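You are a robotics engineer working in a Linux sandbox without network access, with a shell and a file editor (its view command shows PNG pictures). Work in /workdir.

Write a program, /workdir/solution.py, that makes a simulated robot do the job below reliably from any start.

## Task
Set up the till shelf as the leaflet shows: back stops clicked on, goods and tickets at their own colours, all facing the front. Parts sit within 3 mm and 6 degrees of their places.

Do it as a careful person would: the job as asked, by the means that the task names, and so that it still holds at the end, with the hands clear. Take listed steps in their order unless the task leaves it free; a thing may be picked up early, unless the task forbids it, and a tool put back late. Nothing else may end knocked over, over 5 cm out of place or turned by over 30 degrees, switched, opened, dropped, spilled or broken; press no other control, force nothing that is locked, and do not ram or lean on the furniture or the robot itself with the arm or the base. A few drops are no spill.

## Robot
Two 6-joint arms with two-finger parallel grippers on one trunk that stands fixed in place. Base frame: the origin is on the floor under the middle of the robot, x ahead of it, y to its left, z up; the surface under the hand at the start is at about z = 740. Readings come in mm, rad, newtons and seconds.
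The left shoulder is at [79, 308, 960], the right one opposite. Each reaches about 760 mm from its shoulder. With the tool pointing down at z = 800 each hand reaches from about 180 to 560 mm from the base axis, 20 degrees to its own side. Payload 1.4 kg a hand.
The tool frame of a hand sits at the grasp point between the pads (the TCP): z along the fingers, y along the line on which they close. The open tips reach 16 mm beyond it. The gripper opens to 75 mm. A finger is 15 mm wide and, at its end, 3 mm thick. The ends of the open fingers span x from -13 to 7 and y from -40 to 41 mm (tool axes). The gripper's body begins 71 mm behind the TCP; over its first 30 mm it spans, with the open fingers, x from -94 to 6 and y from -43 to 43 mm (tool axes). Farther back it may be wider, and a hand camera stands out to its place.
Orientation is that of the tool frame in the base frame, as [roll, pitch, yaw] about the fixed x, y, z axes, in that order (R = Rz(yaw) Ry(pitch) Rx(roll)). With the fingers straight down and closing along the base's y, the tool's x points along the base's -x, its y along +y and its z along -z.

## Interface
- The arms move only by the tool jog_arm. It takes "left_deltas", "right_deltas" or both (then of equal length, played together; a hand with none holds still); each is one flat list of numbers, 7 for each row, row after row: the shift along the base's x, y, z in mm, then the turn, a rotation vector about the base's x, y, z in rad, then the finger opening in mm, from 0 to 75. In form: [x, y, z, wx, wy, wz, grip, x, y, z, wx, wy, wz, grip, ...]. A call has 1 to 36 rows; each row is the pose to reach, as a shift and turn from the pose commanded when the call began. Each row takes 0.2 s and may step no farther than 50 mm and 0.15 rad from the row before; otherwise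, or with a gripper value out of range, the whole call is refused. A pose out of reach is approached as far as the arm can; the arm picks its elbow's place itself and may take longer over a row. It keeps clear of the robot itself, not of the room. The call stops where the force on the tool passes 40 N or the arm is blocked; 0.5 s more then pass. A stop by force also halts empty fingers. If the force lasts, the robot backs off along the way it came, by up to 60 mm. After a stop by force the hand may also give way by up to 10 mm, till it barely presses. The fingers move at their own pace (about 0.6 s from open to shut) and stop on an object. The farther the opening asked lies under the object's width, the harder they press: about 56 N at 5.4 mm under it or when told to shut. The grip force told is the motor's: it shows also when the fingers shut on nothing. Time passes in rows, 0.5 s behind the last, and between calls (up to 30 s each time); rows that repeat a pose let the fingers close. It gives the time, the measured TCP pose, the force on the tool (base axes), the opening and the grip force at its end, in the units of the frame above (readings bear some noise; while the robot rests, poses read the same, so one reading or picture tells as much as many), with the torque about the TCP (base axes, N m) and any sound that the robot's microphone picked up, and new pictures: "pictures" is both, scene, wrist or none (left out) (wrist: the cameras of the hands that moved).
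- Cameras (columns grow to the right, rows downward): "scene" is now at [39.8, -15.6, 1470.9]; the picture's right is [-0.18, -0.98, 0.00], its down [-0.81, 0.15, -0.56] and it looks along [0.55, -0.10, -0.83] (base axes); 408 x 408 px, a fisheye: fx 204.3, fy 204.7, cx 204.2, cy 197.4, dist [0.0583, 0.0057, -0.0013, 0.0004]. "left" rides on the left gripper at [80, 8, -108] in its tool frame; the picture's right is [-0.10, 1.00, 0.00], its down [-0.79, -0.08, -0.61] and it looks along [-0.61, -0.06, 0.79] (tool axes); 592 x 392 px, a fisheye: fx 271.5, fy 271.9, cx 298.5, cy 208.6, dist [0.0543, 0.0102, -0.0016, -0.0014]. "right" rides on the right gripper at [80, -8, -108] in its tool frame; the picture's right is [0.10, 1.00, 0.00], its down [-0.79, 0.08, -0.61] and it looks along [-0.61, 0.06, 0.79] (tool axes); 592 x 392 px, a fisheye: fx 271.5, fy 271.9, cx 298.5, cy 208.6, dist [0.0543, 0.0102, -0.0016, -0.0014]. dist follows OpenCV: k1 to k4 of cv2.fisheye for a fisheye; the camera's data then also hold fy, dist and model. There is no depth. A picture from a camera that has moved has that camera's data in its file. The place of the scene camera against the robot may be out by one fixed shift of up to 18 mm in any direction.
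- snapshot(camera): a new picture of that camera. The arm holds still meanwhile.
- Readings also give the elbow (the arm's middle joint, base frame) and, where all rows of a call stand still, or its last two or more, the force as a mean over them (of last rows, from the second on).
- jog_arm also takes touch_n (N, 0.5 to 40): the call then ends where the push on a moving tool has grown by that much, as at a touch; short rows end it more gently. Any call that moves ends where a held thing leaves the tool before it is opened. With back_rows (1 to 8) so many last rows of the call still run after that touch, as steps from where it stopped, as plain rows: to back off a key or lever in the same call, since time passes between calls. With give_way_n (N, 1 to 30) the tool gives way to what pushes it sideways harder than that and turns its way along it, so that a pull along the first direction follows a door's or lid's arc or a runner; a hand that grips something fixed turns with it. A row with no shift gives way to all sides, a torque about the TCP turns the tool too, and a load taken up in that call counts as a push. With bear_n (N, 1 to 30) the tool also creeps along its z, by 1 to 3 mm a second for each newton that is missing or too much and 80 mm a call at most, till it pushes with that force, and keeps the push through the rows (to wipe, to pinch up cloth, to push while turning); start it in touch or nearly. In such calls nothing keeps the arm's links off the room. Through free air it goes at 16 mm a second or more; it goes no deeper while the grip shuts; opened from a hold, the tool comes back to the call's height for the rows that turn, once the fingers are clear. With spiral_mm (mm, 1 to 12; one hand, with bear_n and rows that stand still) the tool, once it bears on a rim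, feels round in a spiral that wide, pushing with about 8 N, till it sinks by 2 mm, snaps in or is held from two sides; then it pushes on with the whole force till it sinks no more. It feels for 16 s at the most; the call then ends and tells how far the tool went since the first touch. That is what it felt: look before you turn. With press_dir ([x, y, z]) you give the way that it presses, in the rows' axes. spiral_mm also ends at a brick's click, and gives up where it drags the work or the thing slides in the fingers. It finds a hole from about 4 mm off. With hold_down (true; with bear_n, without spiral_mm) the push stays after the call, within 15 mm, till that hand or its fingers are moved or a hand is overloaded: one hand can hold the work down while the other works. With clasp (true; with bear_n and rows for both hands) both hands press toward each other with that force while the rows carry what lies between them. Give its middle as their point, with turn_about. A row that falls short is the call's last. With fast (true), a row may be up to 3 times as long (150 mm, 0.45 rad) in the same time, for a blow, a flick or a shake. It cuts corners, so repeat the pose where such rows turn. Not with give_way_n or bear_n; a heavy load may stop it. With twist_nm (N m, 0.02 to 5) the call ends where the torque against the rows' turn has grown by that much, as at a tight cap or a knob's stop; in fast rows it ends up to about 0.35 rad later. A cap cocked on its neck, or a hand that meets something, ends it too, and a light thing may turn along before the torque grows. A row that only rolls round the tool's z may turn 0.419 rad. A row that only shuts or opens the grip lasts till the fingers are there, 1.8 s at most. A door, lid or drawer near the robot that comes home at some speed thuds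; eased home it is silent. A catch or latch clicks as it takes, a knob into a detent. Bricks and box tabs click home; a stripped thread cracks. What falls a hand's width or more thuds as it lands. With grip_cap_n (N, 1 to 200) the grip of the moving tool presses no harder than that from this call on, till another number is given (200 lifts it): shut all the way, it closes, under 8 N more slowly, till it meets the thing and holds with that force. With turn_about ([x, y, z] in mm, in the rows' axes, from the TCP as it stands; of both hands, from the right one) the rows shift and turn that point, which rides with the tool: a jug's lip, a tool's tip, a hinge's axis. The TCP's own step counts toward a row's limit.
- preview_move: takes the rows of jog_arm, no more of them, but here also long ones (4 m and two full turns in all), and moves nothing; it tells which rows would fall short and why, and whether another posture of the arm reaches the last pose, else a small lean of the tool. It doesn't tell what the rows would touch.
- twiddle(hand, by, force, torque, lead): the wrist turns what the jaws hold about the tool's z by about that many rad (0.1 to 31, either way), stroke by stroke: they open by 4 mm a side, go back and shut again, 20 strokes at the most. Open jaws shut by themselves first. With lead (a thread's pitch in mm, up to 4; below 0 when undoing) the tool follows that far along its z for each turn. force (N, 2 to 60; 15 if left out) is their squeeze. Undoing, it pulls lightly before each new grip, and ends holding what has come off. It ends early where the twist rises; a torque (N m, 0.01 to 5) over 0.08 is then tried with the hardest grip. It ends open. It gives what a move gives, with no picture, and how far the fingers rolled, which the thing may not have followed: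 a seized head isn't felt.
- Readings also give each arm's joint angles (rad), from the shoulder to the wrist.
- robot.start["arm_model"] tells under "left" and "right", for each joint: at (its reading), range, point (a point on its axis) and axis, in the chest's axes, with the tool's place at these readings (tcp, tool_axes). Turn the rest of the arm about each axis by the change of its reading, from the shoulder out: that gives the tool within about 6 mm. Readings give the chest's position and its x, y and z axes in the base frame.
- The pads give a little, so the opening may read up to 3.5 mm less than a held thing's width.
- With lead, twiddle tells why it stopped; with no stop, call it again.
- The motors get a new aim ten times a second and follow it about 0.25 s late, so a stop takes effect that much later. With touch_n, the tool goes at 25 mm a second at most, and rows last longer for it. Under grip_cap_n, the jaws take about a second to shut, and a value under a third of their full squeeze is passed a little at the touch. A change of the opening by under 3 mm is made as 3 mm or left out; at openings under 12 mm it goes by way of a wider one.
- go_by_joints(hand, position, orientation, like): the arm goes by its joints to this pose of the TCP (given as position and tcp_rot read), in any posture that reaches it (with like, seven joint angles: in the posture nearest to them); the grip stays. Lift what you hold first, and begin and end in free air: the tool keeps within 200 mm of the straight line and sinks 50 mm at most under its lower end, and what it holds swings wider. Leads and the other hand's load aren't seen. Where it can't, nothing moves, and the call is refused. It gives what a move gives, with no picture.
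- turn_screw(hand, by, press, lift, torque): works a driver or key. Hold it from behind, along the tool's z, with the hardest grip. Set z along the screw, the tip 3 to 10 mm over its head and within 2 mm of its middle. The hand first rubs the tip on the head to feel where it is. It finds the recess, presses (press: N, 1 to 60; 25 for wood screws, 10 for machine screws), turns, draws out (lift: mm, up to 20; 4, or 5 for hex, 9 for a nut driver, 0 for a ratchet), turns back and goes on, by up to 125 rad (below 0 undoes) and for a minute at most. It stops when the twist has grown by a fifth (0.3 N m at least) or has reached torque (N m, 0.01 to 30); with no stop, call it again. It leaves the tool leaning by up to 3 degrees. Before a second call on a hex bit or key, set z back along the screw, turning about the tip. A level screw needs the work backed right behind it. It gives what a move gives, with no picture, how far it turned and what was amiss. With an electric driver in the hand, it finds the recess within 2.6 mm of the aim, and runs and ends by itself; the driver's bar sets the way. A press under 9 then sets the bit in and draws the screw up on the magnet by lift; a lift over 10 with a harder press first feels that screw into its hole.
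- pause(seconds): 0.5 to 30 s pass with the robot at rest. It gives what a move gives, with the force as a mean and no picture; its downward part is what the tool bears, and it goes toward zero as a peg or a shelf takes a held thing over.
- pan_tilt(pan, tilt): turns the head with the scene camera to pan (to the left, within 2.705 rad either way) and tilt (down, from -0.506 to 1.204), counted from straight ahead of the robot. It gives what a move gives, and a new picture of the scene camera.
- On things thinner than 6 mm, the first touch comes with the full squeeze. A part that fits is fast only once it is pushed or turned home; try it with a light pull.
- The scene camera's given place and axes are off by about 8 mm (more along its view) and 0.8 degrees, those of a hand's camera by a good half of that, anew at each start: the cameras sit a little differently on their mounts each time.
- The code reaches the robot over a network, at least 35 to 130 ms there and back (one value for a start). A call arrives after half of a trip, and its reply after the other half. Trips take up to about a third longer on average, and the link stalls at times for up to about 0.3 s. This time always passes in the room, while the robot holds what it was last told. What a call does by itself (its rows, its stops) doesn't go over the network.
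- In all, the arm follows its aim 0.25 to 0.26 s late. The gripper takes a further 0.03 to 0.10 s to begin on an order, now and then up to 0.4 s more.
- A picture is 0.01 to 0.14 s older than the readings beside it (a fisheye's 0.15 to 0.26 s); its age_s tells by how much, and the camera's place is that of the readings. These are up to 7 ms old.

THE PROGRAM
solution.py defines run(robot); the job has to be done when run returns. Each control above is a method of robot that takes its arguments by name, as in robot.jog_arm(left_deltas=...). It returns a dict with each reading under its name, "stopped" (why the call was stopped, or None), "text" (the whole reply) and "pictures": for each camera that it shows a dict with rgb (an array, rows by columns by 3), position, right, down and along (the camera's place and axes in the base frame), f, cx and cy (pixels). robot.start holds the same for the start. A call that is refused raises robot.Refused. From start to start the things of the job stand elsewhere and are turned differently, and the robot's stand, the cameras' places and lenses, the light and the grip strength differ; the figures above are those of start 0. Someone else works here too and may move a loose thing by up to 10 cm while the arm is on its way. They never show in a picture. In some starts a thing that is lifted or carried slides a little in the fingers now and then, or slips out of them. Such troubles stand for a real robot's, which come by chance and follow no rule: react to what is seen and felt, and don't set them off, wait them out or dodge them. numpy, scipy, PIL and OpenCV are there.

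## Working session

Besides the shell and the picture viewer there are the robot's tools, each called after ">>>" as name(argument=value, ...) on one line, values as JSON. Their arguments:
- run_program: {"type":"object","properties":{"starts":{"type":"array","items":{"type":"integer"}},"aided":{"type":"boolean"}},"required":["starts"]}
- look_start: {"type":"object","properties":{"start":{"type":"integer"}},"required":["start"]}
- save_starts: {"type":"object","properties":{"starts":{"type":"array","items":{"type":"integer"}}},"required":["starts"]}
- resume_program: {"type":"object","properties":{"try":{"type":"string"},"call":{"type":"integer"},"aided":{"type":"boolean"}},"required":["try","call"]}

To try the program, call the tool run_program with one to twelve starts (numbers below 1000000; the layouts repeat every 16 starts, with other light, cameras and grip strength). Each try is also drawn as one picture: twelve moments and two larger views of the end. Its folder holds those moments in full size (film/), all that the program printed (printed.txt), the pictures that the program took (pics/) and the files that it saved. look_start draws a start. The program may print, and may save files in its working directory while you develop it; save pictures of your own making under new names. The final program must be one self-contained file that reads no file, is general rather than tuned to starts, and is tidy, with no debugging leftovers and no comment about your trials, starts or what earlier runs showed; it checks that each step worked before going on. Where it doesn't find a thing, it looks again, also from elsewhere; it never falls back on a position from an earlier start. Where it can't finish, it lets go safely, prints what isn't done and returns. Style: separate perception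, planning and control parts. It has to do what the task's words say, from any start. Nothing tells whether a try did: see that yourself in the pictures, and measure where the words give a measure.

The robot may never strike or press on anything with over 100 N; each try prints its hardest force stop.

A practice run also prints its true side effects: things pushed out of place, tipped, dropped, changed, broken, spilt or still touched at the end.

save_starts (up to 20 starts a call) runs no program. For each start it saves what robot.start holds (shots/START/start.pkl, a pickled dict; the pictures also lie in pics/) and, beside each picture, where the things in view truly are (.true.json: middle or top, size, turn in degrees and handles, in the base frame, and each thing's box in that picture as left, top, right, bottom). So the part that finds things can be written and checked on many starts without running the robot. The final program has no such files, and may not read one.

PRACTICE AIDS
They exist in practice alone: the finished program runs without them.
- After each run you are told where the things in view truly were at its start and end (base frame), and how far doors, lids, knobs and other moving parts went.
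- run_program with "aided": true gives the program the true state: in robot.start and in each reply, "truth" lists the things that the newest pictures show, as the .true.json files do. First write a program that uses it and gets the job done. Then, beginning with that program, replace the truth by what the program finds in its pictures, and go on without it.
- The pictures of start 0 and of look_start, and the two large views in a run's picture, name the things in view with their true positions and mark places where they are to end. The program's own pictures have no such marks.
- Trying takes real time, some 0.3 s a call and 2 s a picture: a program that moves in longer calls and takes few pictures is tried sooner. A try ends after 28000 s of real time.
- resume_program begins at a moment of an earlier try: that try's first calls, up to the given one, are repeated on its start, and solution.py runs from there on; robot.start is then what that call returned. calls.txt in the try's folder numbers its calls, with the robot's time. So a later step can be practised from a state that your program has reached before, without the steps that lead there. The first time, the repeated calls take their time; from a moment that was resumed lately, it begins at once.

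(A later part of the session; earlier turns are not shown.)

```bash
cd /workdir && cat src/a_geometry.py src/b_models.py src/b_models2.py
```

```text
"""Sets up the till shelf: dividers, back stops, two rows of goods, price tickets.

Units are mm, rad, N and s. A pose is a 4 x 4 matrix. The parts of this file are
geometry, models of the things, perception, planning, control and the job itself.
"""
import functools
import itertools
import re

import cv2
import numpy as np
from scipy.spatial import ConvexHull
from scipy.spatial.transform import Rotation

DEG = np.pi / 180
UP = np.array([0.0, 0.0, 1.0])


# ======================================================================================
# Geometry
# ======================================================================================

def turn(vector):
    return Rotation.from_rotvec(np.asarray(vector, float)).as_matrix()


def turn_vector(matrix):
    return Rotation.from_matrix(matrix[:3, :3]).as_rotvec()


def pose(position=(0, 0, 0), rotation=None):
    result = np.eye(4)
    result[:3, 3] = position
    if rotation is not None:
        result[:3, :3] = rotation
    return result


def upright(x, y, z, yaw=0.0):
    return pose((x, y, z), turn((0, 0, yaw)))


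def inverse(frame):
    return pose(-frame[:3, :3].T @ frame[:3, 3], frame[:3, :3].T)


def apply(frame, points):
    return np.asarray(points, float) @ frame[:3, :3].T + frame[:3, 3]


def shifted(frame, shift):
    return pose(frame[:3, 3] + shift, frame[:3, :3])


def nudged(frame, twist):
    """The frame shifted by twist[:3] and turned about its origin by twist[3:], in outer axes."""
    return pose(frame[:3, 3] + twist[:3], turn(twist[3:]) @ frame[:3, :3])


def difference(frame, reference):
    """The twist that nudges the reference onto the frame."""
    return np.r_[frame[:3, 3] - reference[:3, 3], turn_vector(frame[:3, :3] @ reference[:3, :3].T)]


def distance_between(frame, reference):
    """The way from one pose to another in mm, where a turn counts as its arc at 300 mm."""
    twist = difference(frame, reference)
    return max(norm(twist[:3]), 300 * norm(twist[3:]))


def yaw_of(frame):
    return np.arctan2(frame[1, 0] - frame[0, 1], frame[0, 0] + frame[1, 1])


def lean_of(frame):
    return np.arccos(np.clip(frame[2, 2], -1, 1))


def lies(frame):
    return lean_of(frame) > 15 * DEG


def norm(vector):
    return float(np.linalg.norm(vector))


def unit(vectors):
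    return vectors / np.maximum(np.linalg.norm(vectors, axis=-1, keepdims=True), 1e-12)


class Solid:
    """A convex solid of one colour. Its outline is used for fitting if it is traced."""

    def __init__(self, points, colour, traced=True):
        self.points, self.colour, self.traced = np.asarray(points, float), colour, traced
        hull = ConvexHull(self.points)
        scaled = hull.equations * [1, 1, 1, 0.02]
        face = np.argmax(np.abs(scaled[:, None] - scaled[None]).max(2) < 1e-4, 1)
        firsts, face = np.unique(face, return_inverse=True)
        self.normals, self.offsets = hull.equations[firsts, :3], hull.equations[firsts, 3]
        self.edges = np.array([(*np.delete(hull.simplices[i], k), face[i], face[j])
                               for i, row in enumerate(hull.neighbors) for k, j in enumerate(row)
                               if face[i] < face[j]])
        self.low, self.high = self.points.min(0), self.points.max(0)


class Model:
    """A rigid thing made of convex solids. Its mark is the middle of a crease that shows clearly and tells much."""

    def __init__(self, solids, mark=(0, 0, np.inf)):
        self.solids = solids
        self.low = np.array([s.low for s in solids])
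        self.high = np.array([s.high for s in solids])
        self.colours = np.array([s.colour for s in solids])
        self.points = np.vstack([s.points for s in solids])
        self.normals = np.vstack([s.normals for s in solids])
        self.offsets = np.concatenate([s.offsets for s in solids])
        first_point = np.cumsum([0] + [len(s.points) for s in solids])
        self.first_face = np.cumsum([0] + [len(s.offsets) for s in solids])
        self.edges = np.vstack([np.c_[s.edges[:, :2] + first_point[i], s.edges[:, 2:] + self.first_face[i],
                                      np.full(len(s.edges), i)] for i, s in enumerate(solids)])
        self.edges = self.edges[np.array([s.traced for s in solids])[self.edges[:, 4]]]
        self.sharp = np.sum(self.normals[self.edges[:, 2]] * self.normals[self.edges[:, 3]], 1) < np.cos(35 * DEG)
        self.marked = np.linalg.norm(self.points[self.edges[:, :2]].mean(1) - mark, axis=1) < 0.1
        self.centre = (self.low.min(0) + self.high.max(0)) / 2
        self.radius = np.linalg.norm(self.points - self.centre, axis=1).max()

    def cast(self, origin, rays):
        """For each ray from the origin: how far it runs, and the solid that it meets."""
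        depth, solid = np.full(len(rays), np.inf), np.full(len(rays), -1)
        to_centre = self.centre - origin
        near = np.flatnonzero(to_centre @ to_centre - np.maximum(rays @ to_centre, 0) ** 2 < self.radius ** 2)
        if not len(near):
            return depth, solid
        slope = (1 / np.where(np.abs(rays[near]) < 1e-9, 1e-9, rays[near])).astype(np.float32).T[:, None, :]
        a = (self.low - 0.01 - origin).astype(np.float32).T[:, :, None] * slope
        b = (self.high + 0.01 - origin).astype(np.float32).T[:, :, None] * slope
        boxed = np.maximum(np.minimum(a, b).max(0), 0) < np.maximum(a, b).min(0)
        for i in np.flatnonzero(boxed.any(1)):
            chosen, body = near[boxed[i]], self.solids[i]
            rate = rays[chosen] @ body.normals.T
            reach = -(body.normals @ origin + body.offsets) / np.where(np.abs(rate) < 1e-12, 1e-12, rate)
            entry = np.where(rate < 0, reach, -np.inf).max(1)
            hit = (entry > 0) & (entry < np.where(rate >= 0, reach, np.inf).min(1)) & (entry < depth[chosen])
            depth[chosen[hit]], solid[chosen[hit]] = entry[hit], i
        return depth, solid

    def distance(self, points):
        """How far each point is from the model; below zero inside it."""
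        outside = np.maximum(np.maximum(self.low[:, None] - points, points - self.high[:, None]), 0)
        by_planes = np.maximum.reduceat(points @ self.normals.T + self.offsets, self.first_face[:-1], axis=1).T
        by_boxes = np.linalg.norm(outside, axis=2)
        return np.where(by_planes > 0, np.maximum(by_planes, by_boxes), by_planes).min(0)


def skin(model, spacing=7.0):
    """Points along all edges of a model, as balls without a radius."""
    points = np.vstack([np.linspace(a, b, int(norm(b - a) / spacing) + 2)
                        for solid in model.solids for a, b in solid.points[solid.edges[:, :2]]])
    points = points[np.unique(np.rint(1.5 * points / spacing), axis=0, return_index=True)[1]]
    return np.c_[points, np.zeros(len(points))]


def grid(*axes):
    return np.stack(np.meshgrid(*axes, indexing='ij'), -1).reshape(-1, len(axes))


def block(x, y, z):
    return list(itertools.product(x, y, z))


def ring(half_x, half_y, z, count=28):
    angles = np.arange(count) * 2 * np.pi / count
    return list(np.c_[half_x * np.cos(angles), half_y * np.sin(angles), np.full(count, z)])


def front_arc(half_x, half_y, half_angle, heights, count=11):
    angles = np.linspace(-half_angle, half_angle, count)
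    return [(-half_x * np.cos(a), half_y * np.sin(a), z) for z in heights for a in angles]
# ======================================================================================
# Models of the things. Each has its origin under its middle and its front toward -x.
# ======================================================================================

WHITE, DARK, PINK, BLUE, GREEN, ORANGE, WOOD, SLATE, PALE = range(9)
UNKNOWN, MASKED = -1, -2
COLOUR_NAMES = {PINK: 'pink', BLUE: 'blue', GREEN: 'green'}

DESK_Z, DESK_HALF_WIDTH = 740.0, 630.0
FLOOR_Z = 23.8
COMB_X, COMB_TOP_Z = 74.8, 37.7
LIP_X, LIP_TOP_Z = 84.4, 41.9
WALL_Y, WALL_TOP_Z = 103.3, 68.8
POCKET_X, POCKET_FLOOR_Z, POCKET_TOP_Z = -92.3, 8.0, 19.9
PEG_HEIGHT = 10.0
LANE_Y = {PINK: 76.9, BLUE: 7.0, GREEN: -69.9}
PEG_X = {PINK: 41.8, BLUE: 13.8, GREEN: 17.7}
DIVIDER_Y, DIVIDER_HEIGHT = (49.0, -35.0), 55.0
RACK_Z = 8.0
DIVIDER_RACK_Y = (157.0, 203.0)
TICKET_RACK_X, TICKET_RACK_Y = (-75.0, -15.0, 45.0), 275.0
STOP_FRONT_X, STOP_SOCKET_X = -11.4, 1.3


def shelf_model():
    solids = [Solid(block((-86.7, 86.7), (-106.6, 106.6), (2.3, FLOOR_Z)), WHITE),
              Solid(block((-97.9, -86.7), (-106.6, 106.6), (2.3, POCKET_FLOOR_Z)), ORANGE)]
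    for side in (-1, 1):
        comb = (side * COMB_X, side * LIP_X)
        solids += [Solid(block((-86.7, 86.7), (side * WALL_Y, side * 106.6), (FLOOR_Z, WALL_TOP_Z)), WHITE),
                   Solid(block((side * LIP_X, side * 86.7), (-WALL_Y, WALL_Y), (FLOOR_Z, LIP_TOP_Z)), WHITE)]
        solids += [Solid(block(comb, (y - 5.15, y + 5.15), (FLOOR_Z, 33.5))
                         + block(comb, (y - 3.4, y + 3.4), (COMB_TOP_Z,)), WHITE) for y in 14.0 * np.arange(-7, 8)]
    for colour, stripe in ((PINK, (49.5, 102.3)), (BLUE, (-33.2, 46.9)), (GREEN, (-102.3, -35.8))):
        x, y = PEG_X[colour], LANE_Y[colour]
        solids += [Solid(block((-COMB_X, COMB_X), stripe, (FLOOR_Z - 1, FLOOR_Z + 0.1)), colour),
                   Solid(block((x - 6, x + 6), (y - 6, y + 6), (FLOOR_Z, FLOOR_Z + PEG_HEIGHT)), SLATE)]
        for side in (-1, 1):
            outer, length = POCKET_X + side * 5.6, (y - 28, y + 28)
            solids += [Solid(block((outer, POCKET_X + side * 2.0), length, (POCKET_FLOOR_Z, 17.5))
                             + block((outer, POCKET_X + side * 4.4), length, (POCKET_TOP_Z,)), ORANGE),
                       Solid(block((POCKET_X - 4.4, POCKET_X + 4.4), (y + side * 24.5, y + side * 28),
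                                   (POCKET_FLOOR_Z, 17.5))
                             + block((POCKET_X - 4.4, POCKET_X + 4.4), (y + side * 26.9, y + side * 28),
                                     (POCKET_TOP_Z - 0.05,)), ORANGE)]
    return Model(solids)


def racks_model():
    """The two wooden racks beside the shelf, in the shelf's frame."""
    shapes = [block((-95, 95), (141, 219), (0, RACK_Z)), block((-95, 58), (242, 308), (0, RACK_Z))]
    shapes += [block((-89.5, 89.5), (y - 7, y + 7), (RACK_Z, 28)) for y in DIVIDER_RACK_Y]
    shapes += [block((x - 7, x + 7), (244, 306), (RACK_Z, 19)) for x in TICKET_RACK_X]
    return Model([Solid(shape, WOOD, traced=False) for shape in shapes])


def ticket_model(colour):
    return Model([Solid(block((-1.5, 1.5), (-23.9, 23.9), (0.4, 41.7)), colour),
                  Solid(block((-1.6, -1.4), (-21.1, 21.1), (14.1, 28.4)), PALE)])


def bottle_model(colour, body, neck, cap, label):
    """Body and neck are (half depth, half width, top), the cap (radius, top), the label its two heights."""
    return Model([Solid(ring(*body[:2], 0) + ring(*body) + ring(*neck), colour),
                  Solid(ring(cap[0], cap[0], neck[2]) + ring(cap[0], *cap), PALE),
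                  Solid(front_arc(body[0] + 0.3, body[1] + 0.3, 54.5 * DEG, label), PALE)])


def finger_shapes(opening, padding=0.0):
    """The two fingers in the tool's frame, each as a tip and a root."""
    shapes = []
    for side in (-1, 1):
        tip, kink, root = (block((x0 - padding, x1 + padding),
                                 (side * (opening / 2 - padding), side * (opening / 2 + thick + padding)), (z,))
                           for x0, x1, thick, z in ((-5.4, 6.8, 2.74, 16 + padding), (-25.5, 6.8, 7.43, -10.8),
                                                    (-56.7, 7.3, 26.6, -58)))
        root[1] = (root[1][0], side * (opening / 2 + 12 + padding), -58)
        shapes += [tip + kink, kink + root]
    return shapes


SHELF, RACKS = shelf_model(), racks_model()
DIVIDER = Model([Solid(block((-83, 83), (-1.5, 1.5), (0, 29.1))
                       + block((-65.3, 65.3), (-1.5, 1.5), (DIVIDER_HEIGHT,)), SLATE)], mark=(-83, 0, 29.1))
BACK_STOP = Model([Solid(block((STOP_FRONT_X, -8.6), (-19.95, 19.95), (0, 67.7)), ORANGE),
                   Solid(block((-8.6, 11.2), (-10, 10), (0, 29.7)), ORANGE),
                   Solid(block((-8.6, 10.6), (-1.3, 1.3), (29.7,)) + block((-8.6,), (-1.3, 1.3), (51.4,)), ORANGE)])
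GOODS = {
    PINK: bottle_model(PINK, (25.05, 25.05, 81.2), (13.9, 13.9, 97.6), (14.0, 121.6), (17.2, 67.6)),
    BLUE: Model([Solid(block((-17.95, 17.95), (-37.7, 37.7), (0, 91.3)), BLUE),
                 Solid(block((16.35, 17.95), (-24.7, 24.7), (91.3, 117.5)), BLUE),
                 Solid(block((-18.05, -17), (-30.5, 30.5), (17.4, 64.2)), PALE)]),
    GREEN: bottle_model(GREEN, (19.0, 31.4, 84.4), (11.9, 15.25, 102.0), (12.1, 124.6), (15.3, 72.0)),
}
TICKETS = {colour: ticket_model(colour) for colour in LANE_Y}
# ======================================================================================
# The leaflet: what goes where, in which order, and how each part is handled
# ======================================================================================

SHIFT_ALLOWED, TURN_ALLOWED = 2.6, 4.5 * DEG
DIVIDER_PITCH, COUNTER_LEAN, LEAN_LIMIT = -3 * DEG, 1.3 * DEG, 3 * DEG
# How far the place of a thing may be off: x, y, z, roll, pitch, yaw.
SPREAD_GUESSED = np.array([8, 8, 0.05, 0.01 * DEG, 0.01 * DEG, 20 * DEG])
SPREAD_STANDING = np.array([2.5, 2.5, 0.05, 0.01 * DEG, 0.01 * DEG, 4 * DEG])
SPREAD_RACKED = np.array([1.0, 1.0, 0.2, 1.0 * DEG, 0.8 * DEG, 0.7 * DEG])
SPREAD_SHELVED = np.array([1.3, 1.3, 0.1, 0.1 * DEG, 0.1 * DEG, 2 * DEG])
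SPREAD_SLOTTED = np.array([0.8, 0.4, 0.1, 4 * DEG, 0.1 * DEG, 0.3 * DEG])
SPREAD_POCKETED = np.array([0.25, 0.5, 0.1, 0.3 * DEG, 6 * DEG, 0.7 * DEG])
SPREAD_ADRIFT = np.array([1.5, 1.5, 1.5, 1.5 * DEG, 2 * DEG, 2.5 * DEG])
SPREAD_FALLEN = np.array([4, 4, 8, 7 * DEG, 7 * DEG, 7 * DEG])
SPREAD_HELD = np.array([0.9, 0.4, 0.8, 0.6 * DEG, 2.0 * DEG, 0.8 * DEG])
SPREAD_SLIPPED = np.array([3.0, 0.4, 3.0, 0.6 * DEG, 5 * DEG, 1.0 * DEG])


def standing(spot, yaws):
    return [upright(*spot, DESK_Z, yaw) for yaw in yaws]


def lying(model, rotation, spot=(0, 0)):
    """The pose of a model that is turned so, with its middle over a spot and its lowest point on the desk."""
    return pose(np.r_[spot - (rotation @ model.centre)[:2], DESK_Z - (model.points @ rotation[2]).min()], rotation)


class Handle:
    """A spot where a part is held: the fingers close across it, at one of its yaws, with a point of their pads on it.
    The openings are those for taking the part and for letting it go."""

    def __init__(self, point, width, openings, squeeze, yaws=(0,), tilts=(10, 86), pad=(0.7, 0, 8)):
        self.point, self.pad = np.array(point, float), np.array(pad, float)
        self.width, (self.opening, self.release), self.squeeze = width, openings, squeeze
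        self.yaws, self.tilts, self.round = np.array(yaws) * DEG, np.arange(*tilts, 5) * DEG, len(yaws) > 1


class Kind:
    """A kind of part. It goes to its place by its first handle; the others serve once it has fallen over, and lies
    on one of so many sides. In its place it has some play, and may lean."""

    def __init__(self, name, model, handles, weight, play=SPREAD_SHELVED, lean=3.0, sides=2):
        self.name, self.model, self.skin = name, model, skin(model)
        self.handles, self.weight = handles, weight
        self.play, self.lean, self.stands = play, lean * DEG, play is SPREAD_SHELVED
        self.fallen = [lying(model, turn(heading * UP) @ turn((0, -np.pi / 2, 0)) @ turn(side * UP))
                       for heading in ALL_YAWS for side in np.arange(sides) * 2 * np.pi / sides]


ALL_YAWS = np.arange(-180, 180, 20) * DEG
ROUND_YAWS = (0, -12, 12, -24, 24, -36, 36)
DIVIDER_KIND = Kind('divider', DIVIDER, [Handle((-22, 0, 41), 3.0, (26, 18), 200)], 0.25, play=SPREAD_SLOTTED, lean=8)
STOP_KIND = Kind('back stop', BACK_STOP, [Handle((-10, 0, 62), 39.8, (62, 44), 200)], 0.15, sides=4)
GOODS_KINDS = {
    BLUE: Kind('blue box', GOODS[BLUE], [Handle((17.1, 0, 108), 49.8, (72, 62), 22),
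                                         Handle((0, 0, 60), 35.9, (60, 52), 15, (90,))], 0.3, sides=4),
    GREEN: Kind('green bottle', GOODS[GREEN], [Handle((0, 0, 115), 23.9, (54, 40), 45, ROUND_YAWS),
                                               Handle((0, 0, 52), 62.8, (75, 75), 35)], 1.0),
    PINK: Kind('pink bottle', GOODS[PINK], [Handle((0, 0, 111), 28.1, (58, 44), 45, ROUND_YAWS),
                                            Handle((0, 0, 52), 50.1, (72, 66), 35, ROUND_YAWS)], 1.0, sides=6),
}
TICKET_HANDLE = Handle((2.3, 0, 28), 48.0, (57, 66), 35, tilts=(38, 54), pad=(-5.4, 0, 16))
TICKET_KINDS = {colour: Kind(COLOUR_NAMES[colour] + ' ticket', TICKETS[colour], [TICKET_HANDLE], 0.0,
                             play=SPREAD_POCKETED, lean=2.4) for colour in (BLUE, GREEN, PINK)}


class Gate:
    """A narrow spot on a part's way down: its offset from the place, the leeway in x, y, roll, pitch and yaw,
    and how far the part has to sink to be through. With no depth, the gate is the floor. With slack, its height
    is known only that well. The part comes to it with the given pitch."""

    def __init__(self, offset, leeway, depth=None, slack=0.0, pitch=0.0):
        self.offset, self.depth, self.slack, self.pitch = np.array(offset, float), depth, slack, pitch
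        self.leeway = np.array(leeway) * [1, 1, DEG, DEG, DEG]

    def missed_by(self, shift):
        """How far a part with this shift in x and y is beyond the leeway."""
        return (np.abs(shift - self.offset[:2]) - self.leeway[:2]).max()

    def left(self, kind, offset):
        """How far a part with this offset has yet to sink till all of its foot is through, or touches the floor."""
        slant = np.abs(offset[[4, 3]] * kind.model.high[0, :2]).max()
        if self.depth is None:
            return offset[2] - min(slant, 1.0) - 1.0
        return offset[2] + slant - self.offset[2] + self.depth


class Goal:
    """A place for a part, with the offset from which it is lowered through its gates, and the push and the roll
    with which it is seated."""

    def __init__(self, name, kind, place, hover, gates, push=3.0, roll=0.0, clicks=False):
        self.name, self.kind, self.model, self.place = name, kind, kind.model, place
        self.hover, self.gates, self.push, self.clicks = np.array(hover, float), gates, push, clicks
        self.seat = place @ pose((0, 0, -0.5 if push else 0), turn((roll, 0, 0)))
        self.part, self.done, self.viewpoint = None, False, None

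    def at(self, offset, pitch=0.0):
        return shifted(self.place, turn(yaw_of(self.place) * UP) @ offset) @ pose(rotation=turn((0, pitch, 0)))

    def offset_of(self, part):
        """The twist by which a part's foot is off, in the goal's axes."""
        return difference(inverse(self.place) @ part.place, pose())

    def shift_of(self, part):
        """How far a part that has gone down is off in x and y. A divider that is down is between its slot's ends."""
        return self.offset_of(part)[:2] * [self.kind is not DIVIDER_KIND, 1]

    def met_by(self, part):
        offset = self.offset_of(part)
        return (norm(offset[:3] * [1, 1, 0.3 if part.kind.stands else 1]) < SHIFT_ALLOWED
                and norm(offset[3:5]) < part.kind.lean and abs(offset[5]) < TURN_ALLOWED)

    def lean_against(self, part):
        """Has a part that has tipped here go in anew leaning the other way."""
        gate = self.gates[-1]
        gate.pitch = np.clip(gate.pitch - COUNTER_LEAN * np.sign(self.offset_of(part)[4]), -LEAN_LIMIT, LEAN_LIMIT)
        self.seat = self.at((0, 0, 0), gate.pitch)

    def settled(self, part):
        """Where a part that is let go here comes to rest."""
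        offset = self.offset_of(part) * part.kind.stands
        return self.place @ upright(offset[0], offset[1], 0, offset[5])


def goods_goal(shelf, colour, row):
    """Two goods share the room between the back stop and the comb evenly."""
    kind, depth = GOODS_KINDS[colour], 2 * GOODS[colour].high[0, 0]
    back = PEG_X[colour] - STOP_SOCKET_X + STOP_FRONT_X
    gap = (back + COMB_X - 2 * depth) / 3
    x = back - gap - depth / 2 - (row == 'front') * (gap + depth)
    outward = {PINK: 1, BLUE: 0, GREEN: -1}[colour]
    leeway = (2.5, 1.5, 1.2, 2, 2.5) if outward else (2.5, 0.9, 1.2, 2, 1.5)
    gates = [Gate((-5, 5 * outward, DIVIDER_HEIGHT), leeway, 2)]
    if outward:
        gates.append(Gate((-4, -0.7 * outward, WALL_TOP_Z - FLOOR_Z), (2.5, 0.8, 1.2, 2, 2.5), 2))
    if row == 'front':
        gates.append(Gate((1.1, 0, COMB_TOP_Z - FLOOR_Z), (0.9, 2, 1.5, 1, 1.5), 2.5))
    gates.append(Gate((0, 0, 0), (3.0 if row == 'front' else 0.9, 1.1, 1.5, 1.6, 2.5)))
    return Goal(f'{row} {kind.name}', kind, shelf @ pose((x, LANE_Y[colour], FLOOR_Z)), (-16, 7 * outward, 76), gates)


def leaflet(shelf):
    """The leaflet's steps, each as a list of goals. The dividers go in with the front end first, as the hand draws
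    back while it sinks. They have play in their slots, and are let go leaning outward to leave the middle lane open."""
    slot = Gate((0, 0, LIP_TOP_Z - FLOOR_Z), (0.7, 0.8, 1.8, 1.2, 0.5), 1.5, pitch=DIVIDER_PITCH)
    dividers = [Goal(f'{side} divider', DIVIDER_KIND, shelf @ pose((0, y, FLOOR_Z)), (0, 0, 34), [slot], 4.0, roll)
                for side, y, roll in (('right', DIVIDER_Y[1], 2.5 * DEG), ('left', DIVIDER_Y[0], -2.5 * DEG))]
    stops = [Goal(f'back stop of the {COLOUR_NAMES[colour]} lane', STOP_KIND,
                  shelf @ pose((PEG_X[colour] - STOP_SOCKET_X, LANE_Y[colour], FLOOR_Z)), (0, 0, 68),
                  [Gate((0, 0, PEG_HEIGHT), (0.6, 0.6, 1.2, 1.2, 1.5), 1.3)], clicks=True)
             for colour in (GREEN, BLUE, PINK)]
    rear, front = ([goods_goal(shelf, colour, row) for colour in GOODS_KINDS] for row in ('rear', 'front'))
    tickets = [Goal(kind.name, kind, shelf @ pose((POCKET_X, LANE_Y[colour], POCKET_FLOOR_Z)), (-8, 0, 28),
                    [Gate((-0.5, 0, POCKET_TOP_Z - POCKET_FLOOR_Z), (0.9, 0.8, 1.4, 2, 1.4), 3.5)], 0.0)
               for colour, kind in TICKET_KINDS.items()]
    return [dividers, stops, rear, front, tickets]


def mouth(goal, dividers):
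    """How far to the side of a goal the middle between the dividers' upper edges is."""
    return np.mean([apply(inverse(goal.place) @ divider.place, DIVIDER_HEIGHT * UP)[1] for divider in dividers])


def resting_goal(kind, place):
    """A place on the desk where a part is set down to be taken anew."""
    return Goal('desk', kind, place, (0, 0, 22), [Gate((0, 0, 0), (6, 6, 2, 2, 6), slack=5)], 2.0)


def rack_goal(kind, slot):
    """A slot of a rack, where a part is put back."""
    gate = (Gate((0, 0, 20), (1, 0.8, 1.8, 1.2, 0.7), 4, pitch=DIVIDER_PITCH) if kind is DIVIDER_KIND
            else Gate((0, 0, 11), (0.9, 0.8, 1.4, 2, 1.4), 3.5))
    return Goal('rack', kind, slot, (0, 0, 34), [gate], 0.0)
```

```bash
cd /workdir && cat src/c_vision3.py src/e_planning.py | cut -c1-121 | head -c 29500
```

```text
class Part(Thing):
    """A thing to be put on the shelf. Its hold is the point where it is held, with y from finger to finger."""

    def __init__(self, kind, place, spread):
        super().__init__(kind.name, kind.model, place)
        self.kind, self.home, self.hold, self.times_missed = kind, place, pose(kind.handles[0].point), 0
        self.expect(spread)

    def expect(self, spread, anchor=None):
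        """Sets how the part may move from now on. It turns about its hold, about its middle if it has fallen,
        or else about its foot, half way down a slot."""
        self.spread, self.anchor = spread, anchor
        if spread is SPREAD_HELD or spread is SPREAD_SLIPPED:
            self.pivot = self.hold
        else:
            self.pivot = pose(self.model.centre if spread is SPREAD_FALLEN else 5 * UP)

    def set_loose(self):
        self.expect(SPREAD_FALLEN if lies(self.place) else SPREAD_STANDING)

    def loose(self):
        return any(self.spread is spread for spread in (SPREAD_GUESSED, SPREAD_STANDING, SPREAD_FALLEN))

    def astray(self):
        """Whether it lies, or stands turned away."""
        return lies(self.place) or abs(yaw_of(self.place)) > 55 * DEG

    def shelved(self):
        return not lies(self.place) and self.place[2, 3] > DESK_Z + FLOOR_Z / 2

    def middle(self):
        return apply(self.place, self.model.centre)

    def overlaps(self, other):
        core = self.model.centre + 0.7 * (self.kind.skin[:, :3] - self.model.centre)
        return other.model.distance(apply(inverse(other.place) @ self.place, core)).min() < 0

    def steady_among(self, others):
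        """Whether its middle lies over the points where it touches the desk or the other things."""
        points = apply(self.place, self.kind.skin[:, :3])
        gaps = [other.model.distance(apply(inverse(other.place), points)) for other in others]
        touching = points[np.min([points[:, 2] - DESK_Z, *gaps], 0) < 8]
        spans = (touching - self.middle())[:, :2] @ [np.cos(ALL_YAWS), np.sin(ALL_YAWS)]
        return spans.max(0, initial=-np.inf).min() > -8


@functools.lru_cache(maxsize=None)
def hand_mask(opening):
    shapes = finger_shapes(opening, 1.2) + [block((-94, 12), (-75, 75), (-110, -50))]
    return Model([Solid(shape, MASKED, traced=False) for shape in shapes])


class Bench:
    """What is known of the shelf and the parts. All places count from the shelf as it was first seen."""

    def __init__(self, picture, place):
        self.shelf = Thing('shelf', SHELF, place, np.array([30, 30, 0.05, 1e-4, 1e-4, 0.2]))
        view = View(picture, picture.reported, np.diag([1, 1, 8, 0.6 * DEG, 0.6 * DEG, 0.3 * DEG]) ** 2, [self.shelf])
        view.refine((4, 3, 2, 2, 1.5, 1.5))
        self.shelf.spread, place = None, self.shelf.place
        self.scene_error = inverse(picture.reported) @ view.camera
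        self.parts = [Part(DIVIDER_KIND, place @ pose((0, y, RACK_Z)), SPREAD_RACKED) for y in DIVIDER_RACK_Y]
        slots = [place @ pose((x, TICKET_RACK_Y, RACK_Z)) for x in TICKET_RACK_X]
        face = grid([-1.5], np.linspace(-20, 20, 9), [32, 36, 40])
        seen = [picture.project(apply(inverse(view.camera) @ slot, face)) for slot in slots]
        colours = max(itertools.permutations(TICKET_KINDS),
                      key=lambda order: sum(picture.chance_at(*pair).sum() for pair in zip(seen, order)))
        self.parts += [Part(TICKET_KINDS[colour], slot, SPREAD_RACKED) for colour, slot in zip(colours, slots)]
        self.things = [self.shelf, Thing('racks', RACKS, place)] + self.parts
        for part in self.parts:
            part.expect(SPREAD_RACKED, part.place)

    def add(self, part):
        self.parts.append(part)
        self.things.append(part)

    def forget(self, part):
        """Gives up what was known of a part's place. One that needs a rack is looked for there, a few times over."""
        part.times_missed += 1
        if part.kind.stands or part.times_missed > 4:
            self.parts.remove(part)
            self.things.remove(part)
        else:
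            part.place = part.home
            part.expect(SPREAD_ADRIFT, part.home)

    def discover(self, view, kind, spot):
        """Looks around a spot for one more part of this kind, and gives it, or None."""
        part = Part(kind, pose(), SPREAD_GUESSED)
        if not self.locate(view, part, spot, HUNT_RADIUS):
            return None
        self.add(part)
        return part

    def missing(self, goals):
        kinds = [goal.kind for goal in goals]
        for part in self.parts:
            kinds.remove(part.kind)
        return kinds

    def scene_view(self, picture):
        doubt = np.diag([1, 1, 1, 0.3 * DEG, 0.3 * DEG, 0.3 * DEG]) ** 2
        view = View(picture, picture.reported @ self.scene_error, doubt, [self.shelf])
        view.refine((3, 2, 1.5, 1.5))
        view.things = list(self.things)
        return view

    def search(self, view, kinds):
        """Looks over the desk for parts of these kinds, and adds those that it finds."""
        found = []
        for kind in sorted(kinds, key=lambda kind: -kind.model.high[:, 2].max()):
            part = Part(kind, pose(), SPREAD_GUESSED)
            view.things.append(part)
            if view.find_standing(part, np.array([-30, 0, 30]) * DEG) > 0.2:
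                found.append(part)
            else:
                view.things.remove(part)
        for part in found:
            score = view.try_standing(part, part.place[:2, 3], 8, np.arange(-45, 46, 15) * DEG)
            if score > 0.27 and not any(part.overlaps(thing) for thing in self.things):
                self.add(part)

    def rises(self, spot):
        """How far above the desk a part may lie that has fallen near a spot."""
        x, y, _ = apply(inverse(self.shelf.place), np.r_[spot, DESK_Z])
        return (0, FLOOR_Z, 50, FLOOR_Z + DIVIDER_HEIGHT) if abs(x) < 150 and -150 < y < 330 else (0,)

    def free_lane_places(self, kind, others):
        """Places on the shelf's floor where a part has room to stand."""
        places = [self.shelf.place @ pose((x, y, FLOOR_Z)) for x in range(-56, 57, 12) for y in LANE_Y.values()]
        return [place for place in places if not any(Part(kind, place, None).overlaps(thing) for thing in others)]

    def locate(self, view, part, near, radius):
        """Puts a part at its best fit among all ways to stand or lie near a spot, and tells whether it has one.
        It is more likely to stand on the desk, and less likely to lean on something unknown."""
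        others = [thing for thing in self.things if thing not in view.riders and thing is not part]
        rest = View(view.picture, view.camera, view.doubt_left, others, view.riders)
        trial = View(view.picture, view.camera, view.doubt_left, others + [part], view.riders, [part])
        wanted = lambda spot: norm(spot - near[:2]) < radius
        guesses = [(place, SPREAD_GUESSED) for spot in filter(wanted, rest.likely_spots(part))
                   for _, place in trial.rank_places(part, standing(spot, ALL_YAWS), level_shifts(20))[:3]]
        guesses += [(place, SPREAD_FALLEN) for spot in filter(wanted, rest.stray_spots(part.model))
                    for rise in self.rises(spot) for place in trial.fallen_places(part, spot, rise)]
        lanes = [place for place in self.free_lane_places(part.kind, others) if wanted(place[:2, 3])]
        if lanes:
            guesses += [(place, SPREAD_SHELVED) for _, place in trial.rank_places(part, lanes, level_shifts(7))[:3]]
        fits = []
        for part.place, spread in guesses:
            part.expect(spread)
            trial.refine((10, 10, 8, 8, 6, 6, 6, 4, 4, 3, 2, 1.5))
            if (trial.shows(part) and lies(part.place) == (spread is SPREAD_FALLEN)
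                    and not any(part.overlaps(thing) for thing in others)):
                odds = 0.3 if spread is SPREAD_GUESSED else 0 if part.steady_among(others) else -0.25
                fits.append((trial.merit(part) + odds, part.place))
            log('located', part, part.middle(), trial)  # dev
            trial.move_camera(view.camera)
        fits = [fit for fit in fits if fit[0] > MERIT_NEEDED]
        if fits:
            part.place = max(fits, key=lambda fit: fit[0])[1]
            part.set_loose()
        return bool(fits)

    def seek(self, view, part):
        """Searches around a part's place for a better fit, and tells whether there is one."""
        place, spread, anchor = part.place, part.spread, part.anchor
        merit, loose, middle, lay = view.merit(part), part.loose(), part.middle(), lies(place)
        others = [thing for thing in view.things if thing not in view.riders]
        placed = any(view.shows(thing) for thing in others if thing is not part)
        trial = View(view.picture, view.camera, view.doubt_left if placed else view.doubt, others, view.riders, [part])
        strained, found = False, True
        if part in view.riders:
            hold = place @ part.hold
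            strained = np.abs(difference(inverse(anchor @ part.hold) @ hold, pose()) / spread).max() > 2.5
            steps = np.arange(-14, 15, 2.0)
            places = [hold @ pose(rotation=turn((0, angle, 0))) @ inverse(part.hold)
                      for angle in np.arange(-30, 31, 6) * DEG]
            if not view.shows(part) or not strained:
                trial.try_places(part, places, grid(steps, [0], steps) @ hold[:3, :3].T)
            part.expect(SPREAD_SLIPPED)
        elif not loose:
            trial.try_places(part, [place], grid(np.arange(-6, 7, 2), np.arange(-6, 7, 1), np.arange(-12, 13, 2)))
            part.expect(SPREAD_ADRIFT)
        elif not part.astray() and (trial.try_standing(part, place[:2, 3], 15, np.arange(-60, 61, 12) * DEG) >= 0.4
                                    or view.shows(part)):
            part.expect(SPREAD_GUESSED)
        else:
            found = self.locate(view, part, middle, SEEK_RADIUS)
        trial.refine((6, 4, 3, 2, 1.5))
        gain_needed = -0.03 if strained else 0.1 if part in view.riders or loose and not lay else 0.2
        gain_needed += 0 if loose else 0.01 * lean_of(inverse(place) @ part.place) / DEG
        better = found and trial.shows(part) and trial.merit(part) > merit + gain_needed
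        log('sought', part, place, view, trial, better)  # dev
        if not better:
            trial.move_camera(view.camera)
            part.place = place
            part.expect(spread, anchor)
        elif loose:
            part.set_loose()
        else:
            part.expect(spread, part.place if part in view.riders else None)
        view.camera = trial.camera
        return better

    def look(self, arm, picture, focus=None):
        """Fits a hand camera's picture, and updates the arm's model, its grip and the places of the parts.
        A divider is seen end-on, where many places fit alike, so it is not sought without need."""
        camera, doubt, _ = arm.model.camera(arm.joints)
        riders = [Thing('hand', hand_mask(round(arm.opening)), arm.tool())]
        if arm.load:
            arm.load.expect(SPREAD_HELD, arm.tool() @ arm.first_grip)
            riders.append(arm.load)
        sights = {thing: apply(inverse(camera) @ thing.place, thing.model.centre) for thing in self.things}
        things = [thing for thing, sight in sights.items() if thing is not arm.load and norm(sight) < 620
                  and sight[2] + thing.model.radius > 0.4 * norm(sight)]
        near = sorted((part for part in self.parts if part in things and norm(sights[part]) < 420),
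                      key=lambda part: norm(sights[part]))
        view = View(picture, camera, doubt, things, riders)
        if not arm.model.calibrated and not view.lock_on(self.shelf):
            log('look', arm, view, camera, focus)  # dev
            return view
        for part in near:
            if part.spread is SPREAD_GUESSED:
                view.place_roughly(part, 14, np.arange(-48, 49, 12) * DEG)
        view.refine((8, 6, 4, 3, 2, 1.5))
        doubtful = [part for part in near if part is focus and part.kind is not DIVIDER_KIND
                    or part.loose() and view.count.get(part, 0) > 60 and view.support[part] < 0.2]
        doubtful += [part for part in riders[1:] if part.kind is not DIVIDER_KIND or view.lacks(part)]
        if [part for part in doubtful if self.seek(view, part)]:
            view.refine((4, 3, 2, 1.5))
        log('look', arm, view, camera, focus)  # dev
        if any(view.shows(thing) for thing in things):
            arm.model.learn(arm.joints, view)
            arm.model.calibrated = True
        if arm.load:
            to_tool = arm.model.mount @ inverse(view.camera)
            arm.grip, arm.first_grip = to_tool @ arm.load.place, to_tool @ arm.load.anchor
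        for part in near:
            if part.spread is SPREAD_GUESSED and view.shows(part):
                part.expect(SPREAD_STANDING)
        return view
# ======================================================================================
# Planning: grasps and routes
# ======================================================================================

STAND = Model([Solid(block((-150, 178), (-480, 480), (DESK_Z, 905)), DARK)])
NEIGHBOURS = [Model([Solid(block((-350, 350), (side * (DESK_HALF_WIDTH - 15), side * 900), (0, 50)), DARK)])
              for side in (-1, 1)]
HAND_BALLS = np.vstack([np.c_[grid([-78, -44, -10], [-31, 0, 31], [-87]), np.full(9, 19)],
                        [(-44, 0, -125, 38), (-44, 0, -166, 44), (15, 0, -120, 16), (45, 0, -120, 18),
                         (80, 0, -108, 26), (92, 0, -124, 26)]])
STANDOFF, LIFT, TRAVEL_MARGIN = 62.0, 30.0, 18.0
PARKED = {side: joints_for(side, pose((113, 520 * sign, 1030), tool_axes(76 * DEG * sign, 8 * DEG)))[0]
          for side, sign in SIGN.items()}


@functools.lru_cache(maxsize=None)
def hand_balls(opening):
    """The hand as balls (x, y, z, radius) in the tool's frame."""
    return np.vstack([skin(Model([Solid(shape, DARK) for shape in finger_shapes(opening)])), HAND_BALLS])


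def loaded_balls(kind, width, grip):
    return np.vstack([hand_balls(width), np.c_[apply(grip, kind.skin[:, :3]), kind.skin[:, 3]]])


class Room:
    """The desk, the furniture to both its sides, the robot's stand and the things on the desk, as obstacles."""

    def __init__(self, things, arm):
        self.obstacles = [(thing.model, inverse(thing.place)) for thing in things]
        self.obstacles += [(model, inverse(thing.place)) for thing in things if thing.model is SHELF
                           for model in NEIGHBOURS]
        self.obstacles.append((STAND, pose(-arm.errors[6:])))

    def clearance(self, tools, balls):
        """For each pose of the tool, the least gap around the balls, up to 30 mm."""
        tools = np.array(tools)
        centres = balls[:, :3] @ tools[:, :3, :3].transpose(0, 2, 1) + tools[:, None, :3, 3]
        radii = np.broadcast_to(balls[:, 3], centres.shape[:2])
        gaps = np.minimum(centres[..., 2] - DESK_Z - radii, 30)
        corners = block(*np.c_[centres.min((0, 1)) - 75, centres.max((0, 1)) + 75])
        for model, to_model in self.obstacles:
            low, high, around = model.low.min(0), model.high.max(0), apply(to_model, corners)
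            if np.all(around.min(0) < high) and np.all(around.max(0) > low):
                local = apply(to_model, centres)
                boxed = np.linalg.norm(np.maximum(np.maximum(low - local, local - high), 0), axis=2) - radii
                near = boxed <= np.maximum(gaps.min(1, keepdims=True), 0)
                if near.any():
                    gaps[near] = np.minimum(gaps[near], model.distance(local[near]) - radii[near])
        return gaps.min(1)


def tightness(gap):
    return np.inf if gap < -0.8 else max(10 - gap, 0) ** 2 / 4 + 10 * max(0.5 - gap, 0)


def way_out(arm, room, tool, opening):
    """The cost and the end of the best straight way on which the open hand leaves a pose, or comes to it."""
    best = np.inf, None
    for preference, share in enumerate((0.65, 1.0, 0.2)):
        back = unit((1 - share) * UP - share * tool[:3, 2])
        tools = [shifted(tool, back * length) for length in np.linspace(0, STANDOFF, 6)]
        if arm.reach(tools[-1])[1] >= 0:
            gaps = room.clearance(tools, hand_balls(opening))
            cost = tightness(gaps.min()) + tightness(gaps[2:].min()) + preference
            if cost < best[0]:
                best = cost, tools[-1]
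            if cost < preference + 1:
                break
    return best


class Transfer:
    """One way to bring a part to a goal: the arm, the handle, the tool's pose on the part, and where it comes from."""

    def __init__(self, arm, part, goal, handle, grasp, standoff, cost):
        self.arm, self.part, self.origin, self.goal = arm, part, part.place, goal
        self.handle, self.grasp, self.standoff, self.cost = handle, grasp, standoff, cost


def grasp_at(handle, yaw, tilt):
    return pose(handle.point, tool_axes(yaw, tilt)) @ pose(-handle.pad)


def front_grasps(part, goal):
    """The grasps, each with a cost, in which the hand camera sees a part's front and the shelf under it.
    On a part that leans back, the hand stands no steeper than on one that is upright."""
    handle = part.kind.handles[0]
    least, most = handle.tilts[0] + part.place[0, 2] - 2 * DEG, 46 * DEG if goal.clicks else np.inf
    return [(abs(tilt - 22 * DEG) / (5 * DEG) + (max(tilt - 38 * DEG, 0) / (5 * DEG)) ** 2 + abs(yaw) / (10 * DEG),
             grasp_at(handle, yaw, tilt)) for yaw, tilt in itertools.product(handle.yaws, handle.tilts)
            if least < tilt < most]


def free_grasps(arm, things, part, handle):
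    """The grasps from any side that this arm has on a handle, each with a cost."""
    room, grasps = Room(things, arm), []
    for yaw, tilt in grid(np.arange(0, 360, 15 if handle.round else 180), np.arange(-140, 141, 5)) * DEG:
        grasp = grasp_at(handle, handle.yaws[0] + yaw, tilt)
        tool = part.place @ grasp
        if tool[2, 2] < -0.1 and abs(tool[2, 1]) < 0.4:
            joints, spare = arm.reach(tool)
            if spare >= 0 and way_out(arm, room, tool, handle.opening)[0] < 60:
                grasps.append((2 * np.abs(joints[4:]).sum() + 10 * abs(tool[2, 1]) + 2 * tilt ** 2, grasp))
    return sorted(grasps, key=lambda grasp: grasp[0])[:40]


def plan_direct(arm, things, part, goal, handle, grasps):
    """The best transfer by this arm with one of these grasps, or None."""
    best, options = None, []
    others = [thing for thing in things if thing is not part]
    before, after = Room(things, arm), Room(others + [goal], arm)
    ends = [goal.place, goal.at(goal.hover), part.place, shifted(part.place, LIFT * UP)]
    for cost, grasp in grasps:
        spares = list(itertools.takewhile(lambda spare: spare >= 0, (arm.reach(end @ grasp)[1] for end in ends)))
        if len(spares) == len(ends):
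            options.append((cost + max(25 - min(spares), 0) ** 2 / 100, grasp))
    for cost, grasp in sorted(options, key=lambda option: option[0]):
        if best and cost >= best.cost:
            break
        taking, standoff = way_out(arm, before, part.place @ grasp, handle.opening)
        if taking < np.inf:
            cost += taking + way_out(arm, after, goal.place @ grasp, handle.release)[0]
            if cost < (best.cost if best else np.inf):
                best = Transfer(arm, part, goal, handle, grasp, standoff, cost)
    return best


def resting_spots(things, part, farthest=500):
    """Free spots on the near part of the desk, which lies to both sides of the shelf, the nearest to the part first."""
    spots = grid(np.arange(350, farthest, 40.0), np.arange(-480, 721, 40.0), [DESK_Z + 10])
    shelf = next(thing for thing in things if thing.model is SHELF)
    spots = spots[np.abs(spots[:, 1] - shelf.place[1, 3]) < DESK_HALF_WIDTH - part.model.radius]
    for thing in things:
        if thing is not part:
            spots = spots[thing.model.distance(apply(inverse(thing.place), spots)) > part.model.radius + 20]
    return spots[np.argsort(np.linalg.norm(spots - part.place[:3, 3], axis=1)), :2]


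def cheapest(transfers):
    return min(filter(None, transfers), key=lambda transfer: transfer.cost, default=None)


def free_transfers(arms, things, part, handle, choices):
    """Transfers with any grasp of a handle to places on the desk: for each choice of places in turn, the best three."""
    grasps = {arm: free_grasps(arm, things, part, handle) for arm in arms}
    for places in choices:
        rests = [resting_goal(part.kind, place) for place in places]
        transfers = list(filter(None, (plan_direct(arm, things, part, rest, handle, grasps[arm])
                                       for arm in arms if grasps[arm] for rest in rests)))
        for transfer in transfers:
            transfer.cost += norm((transfer.goal.place - part.place)[:2, 3]) / 25
        yield from sorted((transfer for transfer in transfers if transfer.cost < 80), key=lambda one: one.cost)[:3]


def plan_standing(arms, things, part, handle):
    """A transfer on the desk that stands a part up or turns it toward the front, or None."""
    spots = resting_spots(things, part, 600)[:100:3]
    worst = np.inf if lies(part.place) else abs(yaw_of(part.place)) - 20 * DEG
    choices = [[place for spot in spots for place in standing(spot, {-yaw, yaw})]
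               for yaw in np.arange(0, 181, 22.5) * DEG if yaw < worst]
    return next(free_transfers(arms, things, part, handle, choices), None)


def plan_laying(arms, things, part, handle):
    """A transfer that lays a fallen part down where it can be stood up by its first handle, or None."""
    spots, others = resting_spots(things, part, 480)[:60:3], [thing for thing in things if thing is not part]
    flat = Rotation.align_vectors([(-1, 0, 0), UP], [UP, part.place[2, :3]], (np.inf, 1))[0].as_matrix()
    choices = [[lying(part.model, turn(side * heading * UP) @ flat, spot) for spot in spots for side in (-1, 1)]
               for heading in np.array([70, 100, 40, 130, 160]) * DEG]
    for transfer in free_transfers(arms, things, part, handle, choices):
        laid = Part(part.kind, transfer.goal.place, None)
        if plan_standing(arms, others + [laid], laid, part.kind.handles[0]):
            return transfer
    return None


def plan_transfer(arms, things, part, goal, favourite=None):
    """A transfer to the goal, or to a spot on the desk that is a step toward it, or None."""
    def best_of(things, part, goal):
        transfers = list(filter(None, (plan_direct(arm, things, part, goal, handle, front_grasps(part, goal))
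                                       for arm in arms)))
        for transfer in transfers:
            transfer.cost += 6 * (favourite is not None and transfer.arm is not favourite)
        return cheapest(transfers)

    handle = part.kind.handles[0]
    if part.kind.stands and lies(part.place):
        return next(filter(None, (plan(arms, things, part, spare) for spare in part.kind.handles
                                  for plan in (plan_standing, plan_laying))), None)
    if part.kind.stands and abs(yaw_of(part.place)) > 95 * DEG:
        return plan_standing(arms, things, part, handle)
    direct = best_of(things, part, goal)
    if direct:
        return direct
    relays, others = [], [thing for thing in things if thing is not part]
    spots = resting_spots(things, part)
    for spot in spots[np.argsort(np.linalg.norm(spots - (part.place[:2, 3] + goal.place[:2, 3]) / 2, axis=1))]:
        rest = resting_goal(part.kind, upright(*spot, DESK_Z, yaw_of(goal.place)))
        rested = Part(part.kind, rest.place, None)
        second = best_of(others + [rested], rested, goal)
        first = second and best_of(things, part, rest)
        if first:
            first.cost += second.cost + 40
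            relays.append(first)
            if len(relays) == 6:
                break
    if not relays and part.kind.stands and abs(yaw_of(part.place)) > 50 * DEG:
        return plan_standing(arms, things, part, handle)
    return cheapest(relays)


def choose_part(arms, things, parts, goals, limit=np.inf):
    """The least cost, if under the limit, of filling these goals in turn, and the part for the first of them."""
    if not goals:
        return 0.0, None
    goal, options, chosen = goals[0], [], None
    for part in parts:
        if part.kind is goal.kind:
            transfer = plan_transfer(arms, things, part, goal)
            options.append((transfer.cost if transfer else 500 + 100 * len(goals), part))
    for cost, part in sorted(options, key=lambda option: option[0]) or [(0.0, None)]:
        if cost < limit:
            after = [thing for thing in things if thing is not part] + [goal]
            left = [other for other in parts if other is not part]
            cost += choose_part(arms, after, left, goals[1:], limit - cost)[0]
            if cost < limit:
                limit, chosen = cost, part
    return (limit, chosen) if chosen or not options else (np.inf, None)


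def can_place(arm, room, goal, grip, width):
    """Whether the arm reaches a goal with a part as it holds it, with room for the hand."""
    tool = goal.place @ inverse(grip)
    return arm.reach(tool)[1] > -7 and room.clearance([tool], hand_balls(width))[0] > -2.5


def plan_rests(arm, things, part, grip, width):
    """Places where a held part can be set aside, the best first."""
    room = Room([thing for thing in things if thing is not part], arm)
    rests = [resting_goal(part.kind, place) for spot in resting_spots(things, part, 640)
             for place in standing(spot, np.array([0, -25, 25]) * DEG)]
    if not part.kind.stands and can_place(arm, room, rack_goal(part.kind, part.home), grip, width):
        yield rack_goal(part.kind, part.home)
    for rest in rests:
        tools = [rest.at(offset) @ inverse(grip) for offset in ((0, 0, 0), rest.hover)]
        if min(arm.reach(tool)[1] for tool in tools) > 8 and room.clearance(tools, HAND_BALLS).min() > 20:
            yield rest


def sampled(arm, vias, spacing=11.0):
    """Poses of the tool along straight lines in joint space, and the way gone up to each."""
    tools = [arm.tool(vias[0])]
    for start, end in zip(vias, vias[1:]):
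        count = int(max(distance_between(arm.tool(end), tools[-1]), 250 * np.abs(end - start).max()) / spacing) + 1
        tools += [arm.tool(joints) for joints in np.linspace(start, end, count + 1)[1:]]
    return tools, np.r_[0, np.cumsum(np.linalg.norm(np.diff(np.array(tools)[:, :3, 3], axis=0), axis=1))]


def plan_route(arm, room, start, end, balls):
    """The vias in joint space of a short route that keeps clear of all things, or None."""
    first, last = arm.tool(start), arm.tool(end)
    first_gap, last_gap = room.clearance([first, last], balls)

    def shortfall(vias):
        tools, gone = sampled(arm, [start] + vias + [end])
        needed = np.minimum(np.minimum(first_gap + 0.25 * np.maximum(gone - 25, 0),
                                       last_gap + 0.25 * np.maximum(gone[-1] - gone - 25, 0)) - 1, TRAVEL_MARGIN)
        gaps = room.clearance(tools, balls)
        return (needed - gaps + 3 * np.maximum(np.minimum(needed, 2) - gaps, 0)).max()

    def raised(tool, rise, back=0.0):
        inward = unit((shoulder(arm.side) - tool[:3, 3]) * [1, 1, 0])
        return [arm.reach(shifted(tool, rise * UP + back * inward))[0]] if rise or back else []

    def length(vias):
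        return np.linalg.norm(np.diff([arm.tool(joints)[:3, 3] for joints in [start] + vias + [end]], axis=0),
                              axis=1).sum() + 25 * len(vias)

    lowest = min((tool[2, :3] @ balls[:, :3].T + tool[2, 3] - balls[:, 3]).min() for tool in (first, last))
    routes = [[]]
    for height in min(first[2, 3], last[2, 3]) - lowest + DESK_Z + np.array([70, 110, 150, 185, 230]):
        rises = [max(height - tool[2, 3], 0) for tool in (first, last)]
        for out, into in itertools.product((0, 1, 2), repeat=2):
            routes.append(raised(first, rises[0] * (out > 0), 70 * (out == 2))
                          + raised(last, rises[1] * (into > 0), 70 * (into == 2)))
    best, best_shortfall = None, np.inf
    for vias in sorted({np.array(vias).tobytes(): vias for vias in routes}.values(), key=length):
        lacking = shortfall(vias)
        if lacking < best_shortfall:
            best, best_shortfall = vias, lacking
        if lacking < 0.5:
            return vias + [end]
    chance = np.random.default_rng(0)
    for _ in range(150):
        vias = [np.clip(via + chance.normal(0, chance.choice([0, 0.05, 0.15]), 6), JOINT_LOW + [0, 0, 0.15, 0, 0, 0],
                        JOINT_HIGH) for via in (best if len(best) > 1 else np.linspace(start, end, 5)[1:-1])]
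        lacking = shortfall(vias)
        if lacking < best_shortfall:
            best, best_shortfall = vias, lacking
        if best_shortfall < 1.5:
            break
    return best + [end] if best_shortfall < 7 else None


def vantage(arm, point, height=225.0, swing=0.0):
    """Joint readings from which the hand camera looks down on a point."""
    away = point - shoulder(arm.side)
    yaw = np.arctan2(away[1], away[0]) + swing
    position = np.r_[point[:2] - 120 * np.array([np.cos(yaw), np.sin(yaw)]), DESK_Z + height]
    return arm.reach(pose(position, tool_axes(yaw, 15 * DEG)))[0]
```

```bash
cd /workdir && cat src/c_vision3.py src/e_planning.py | tail -c +29501
```

```text
(no output)
```

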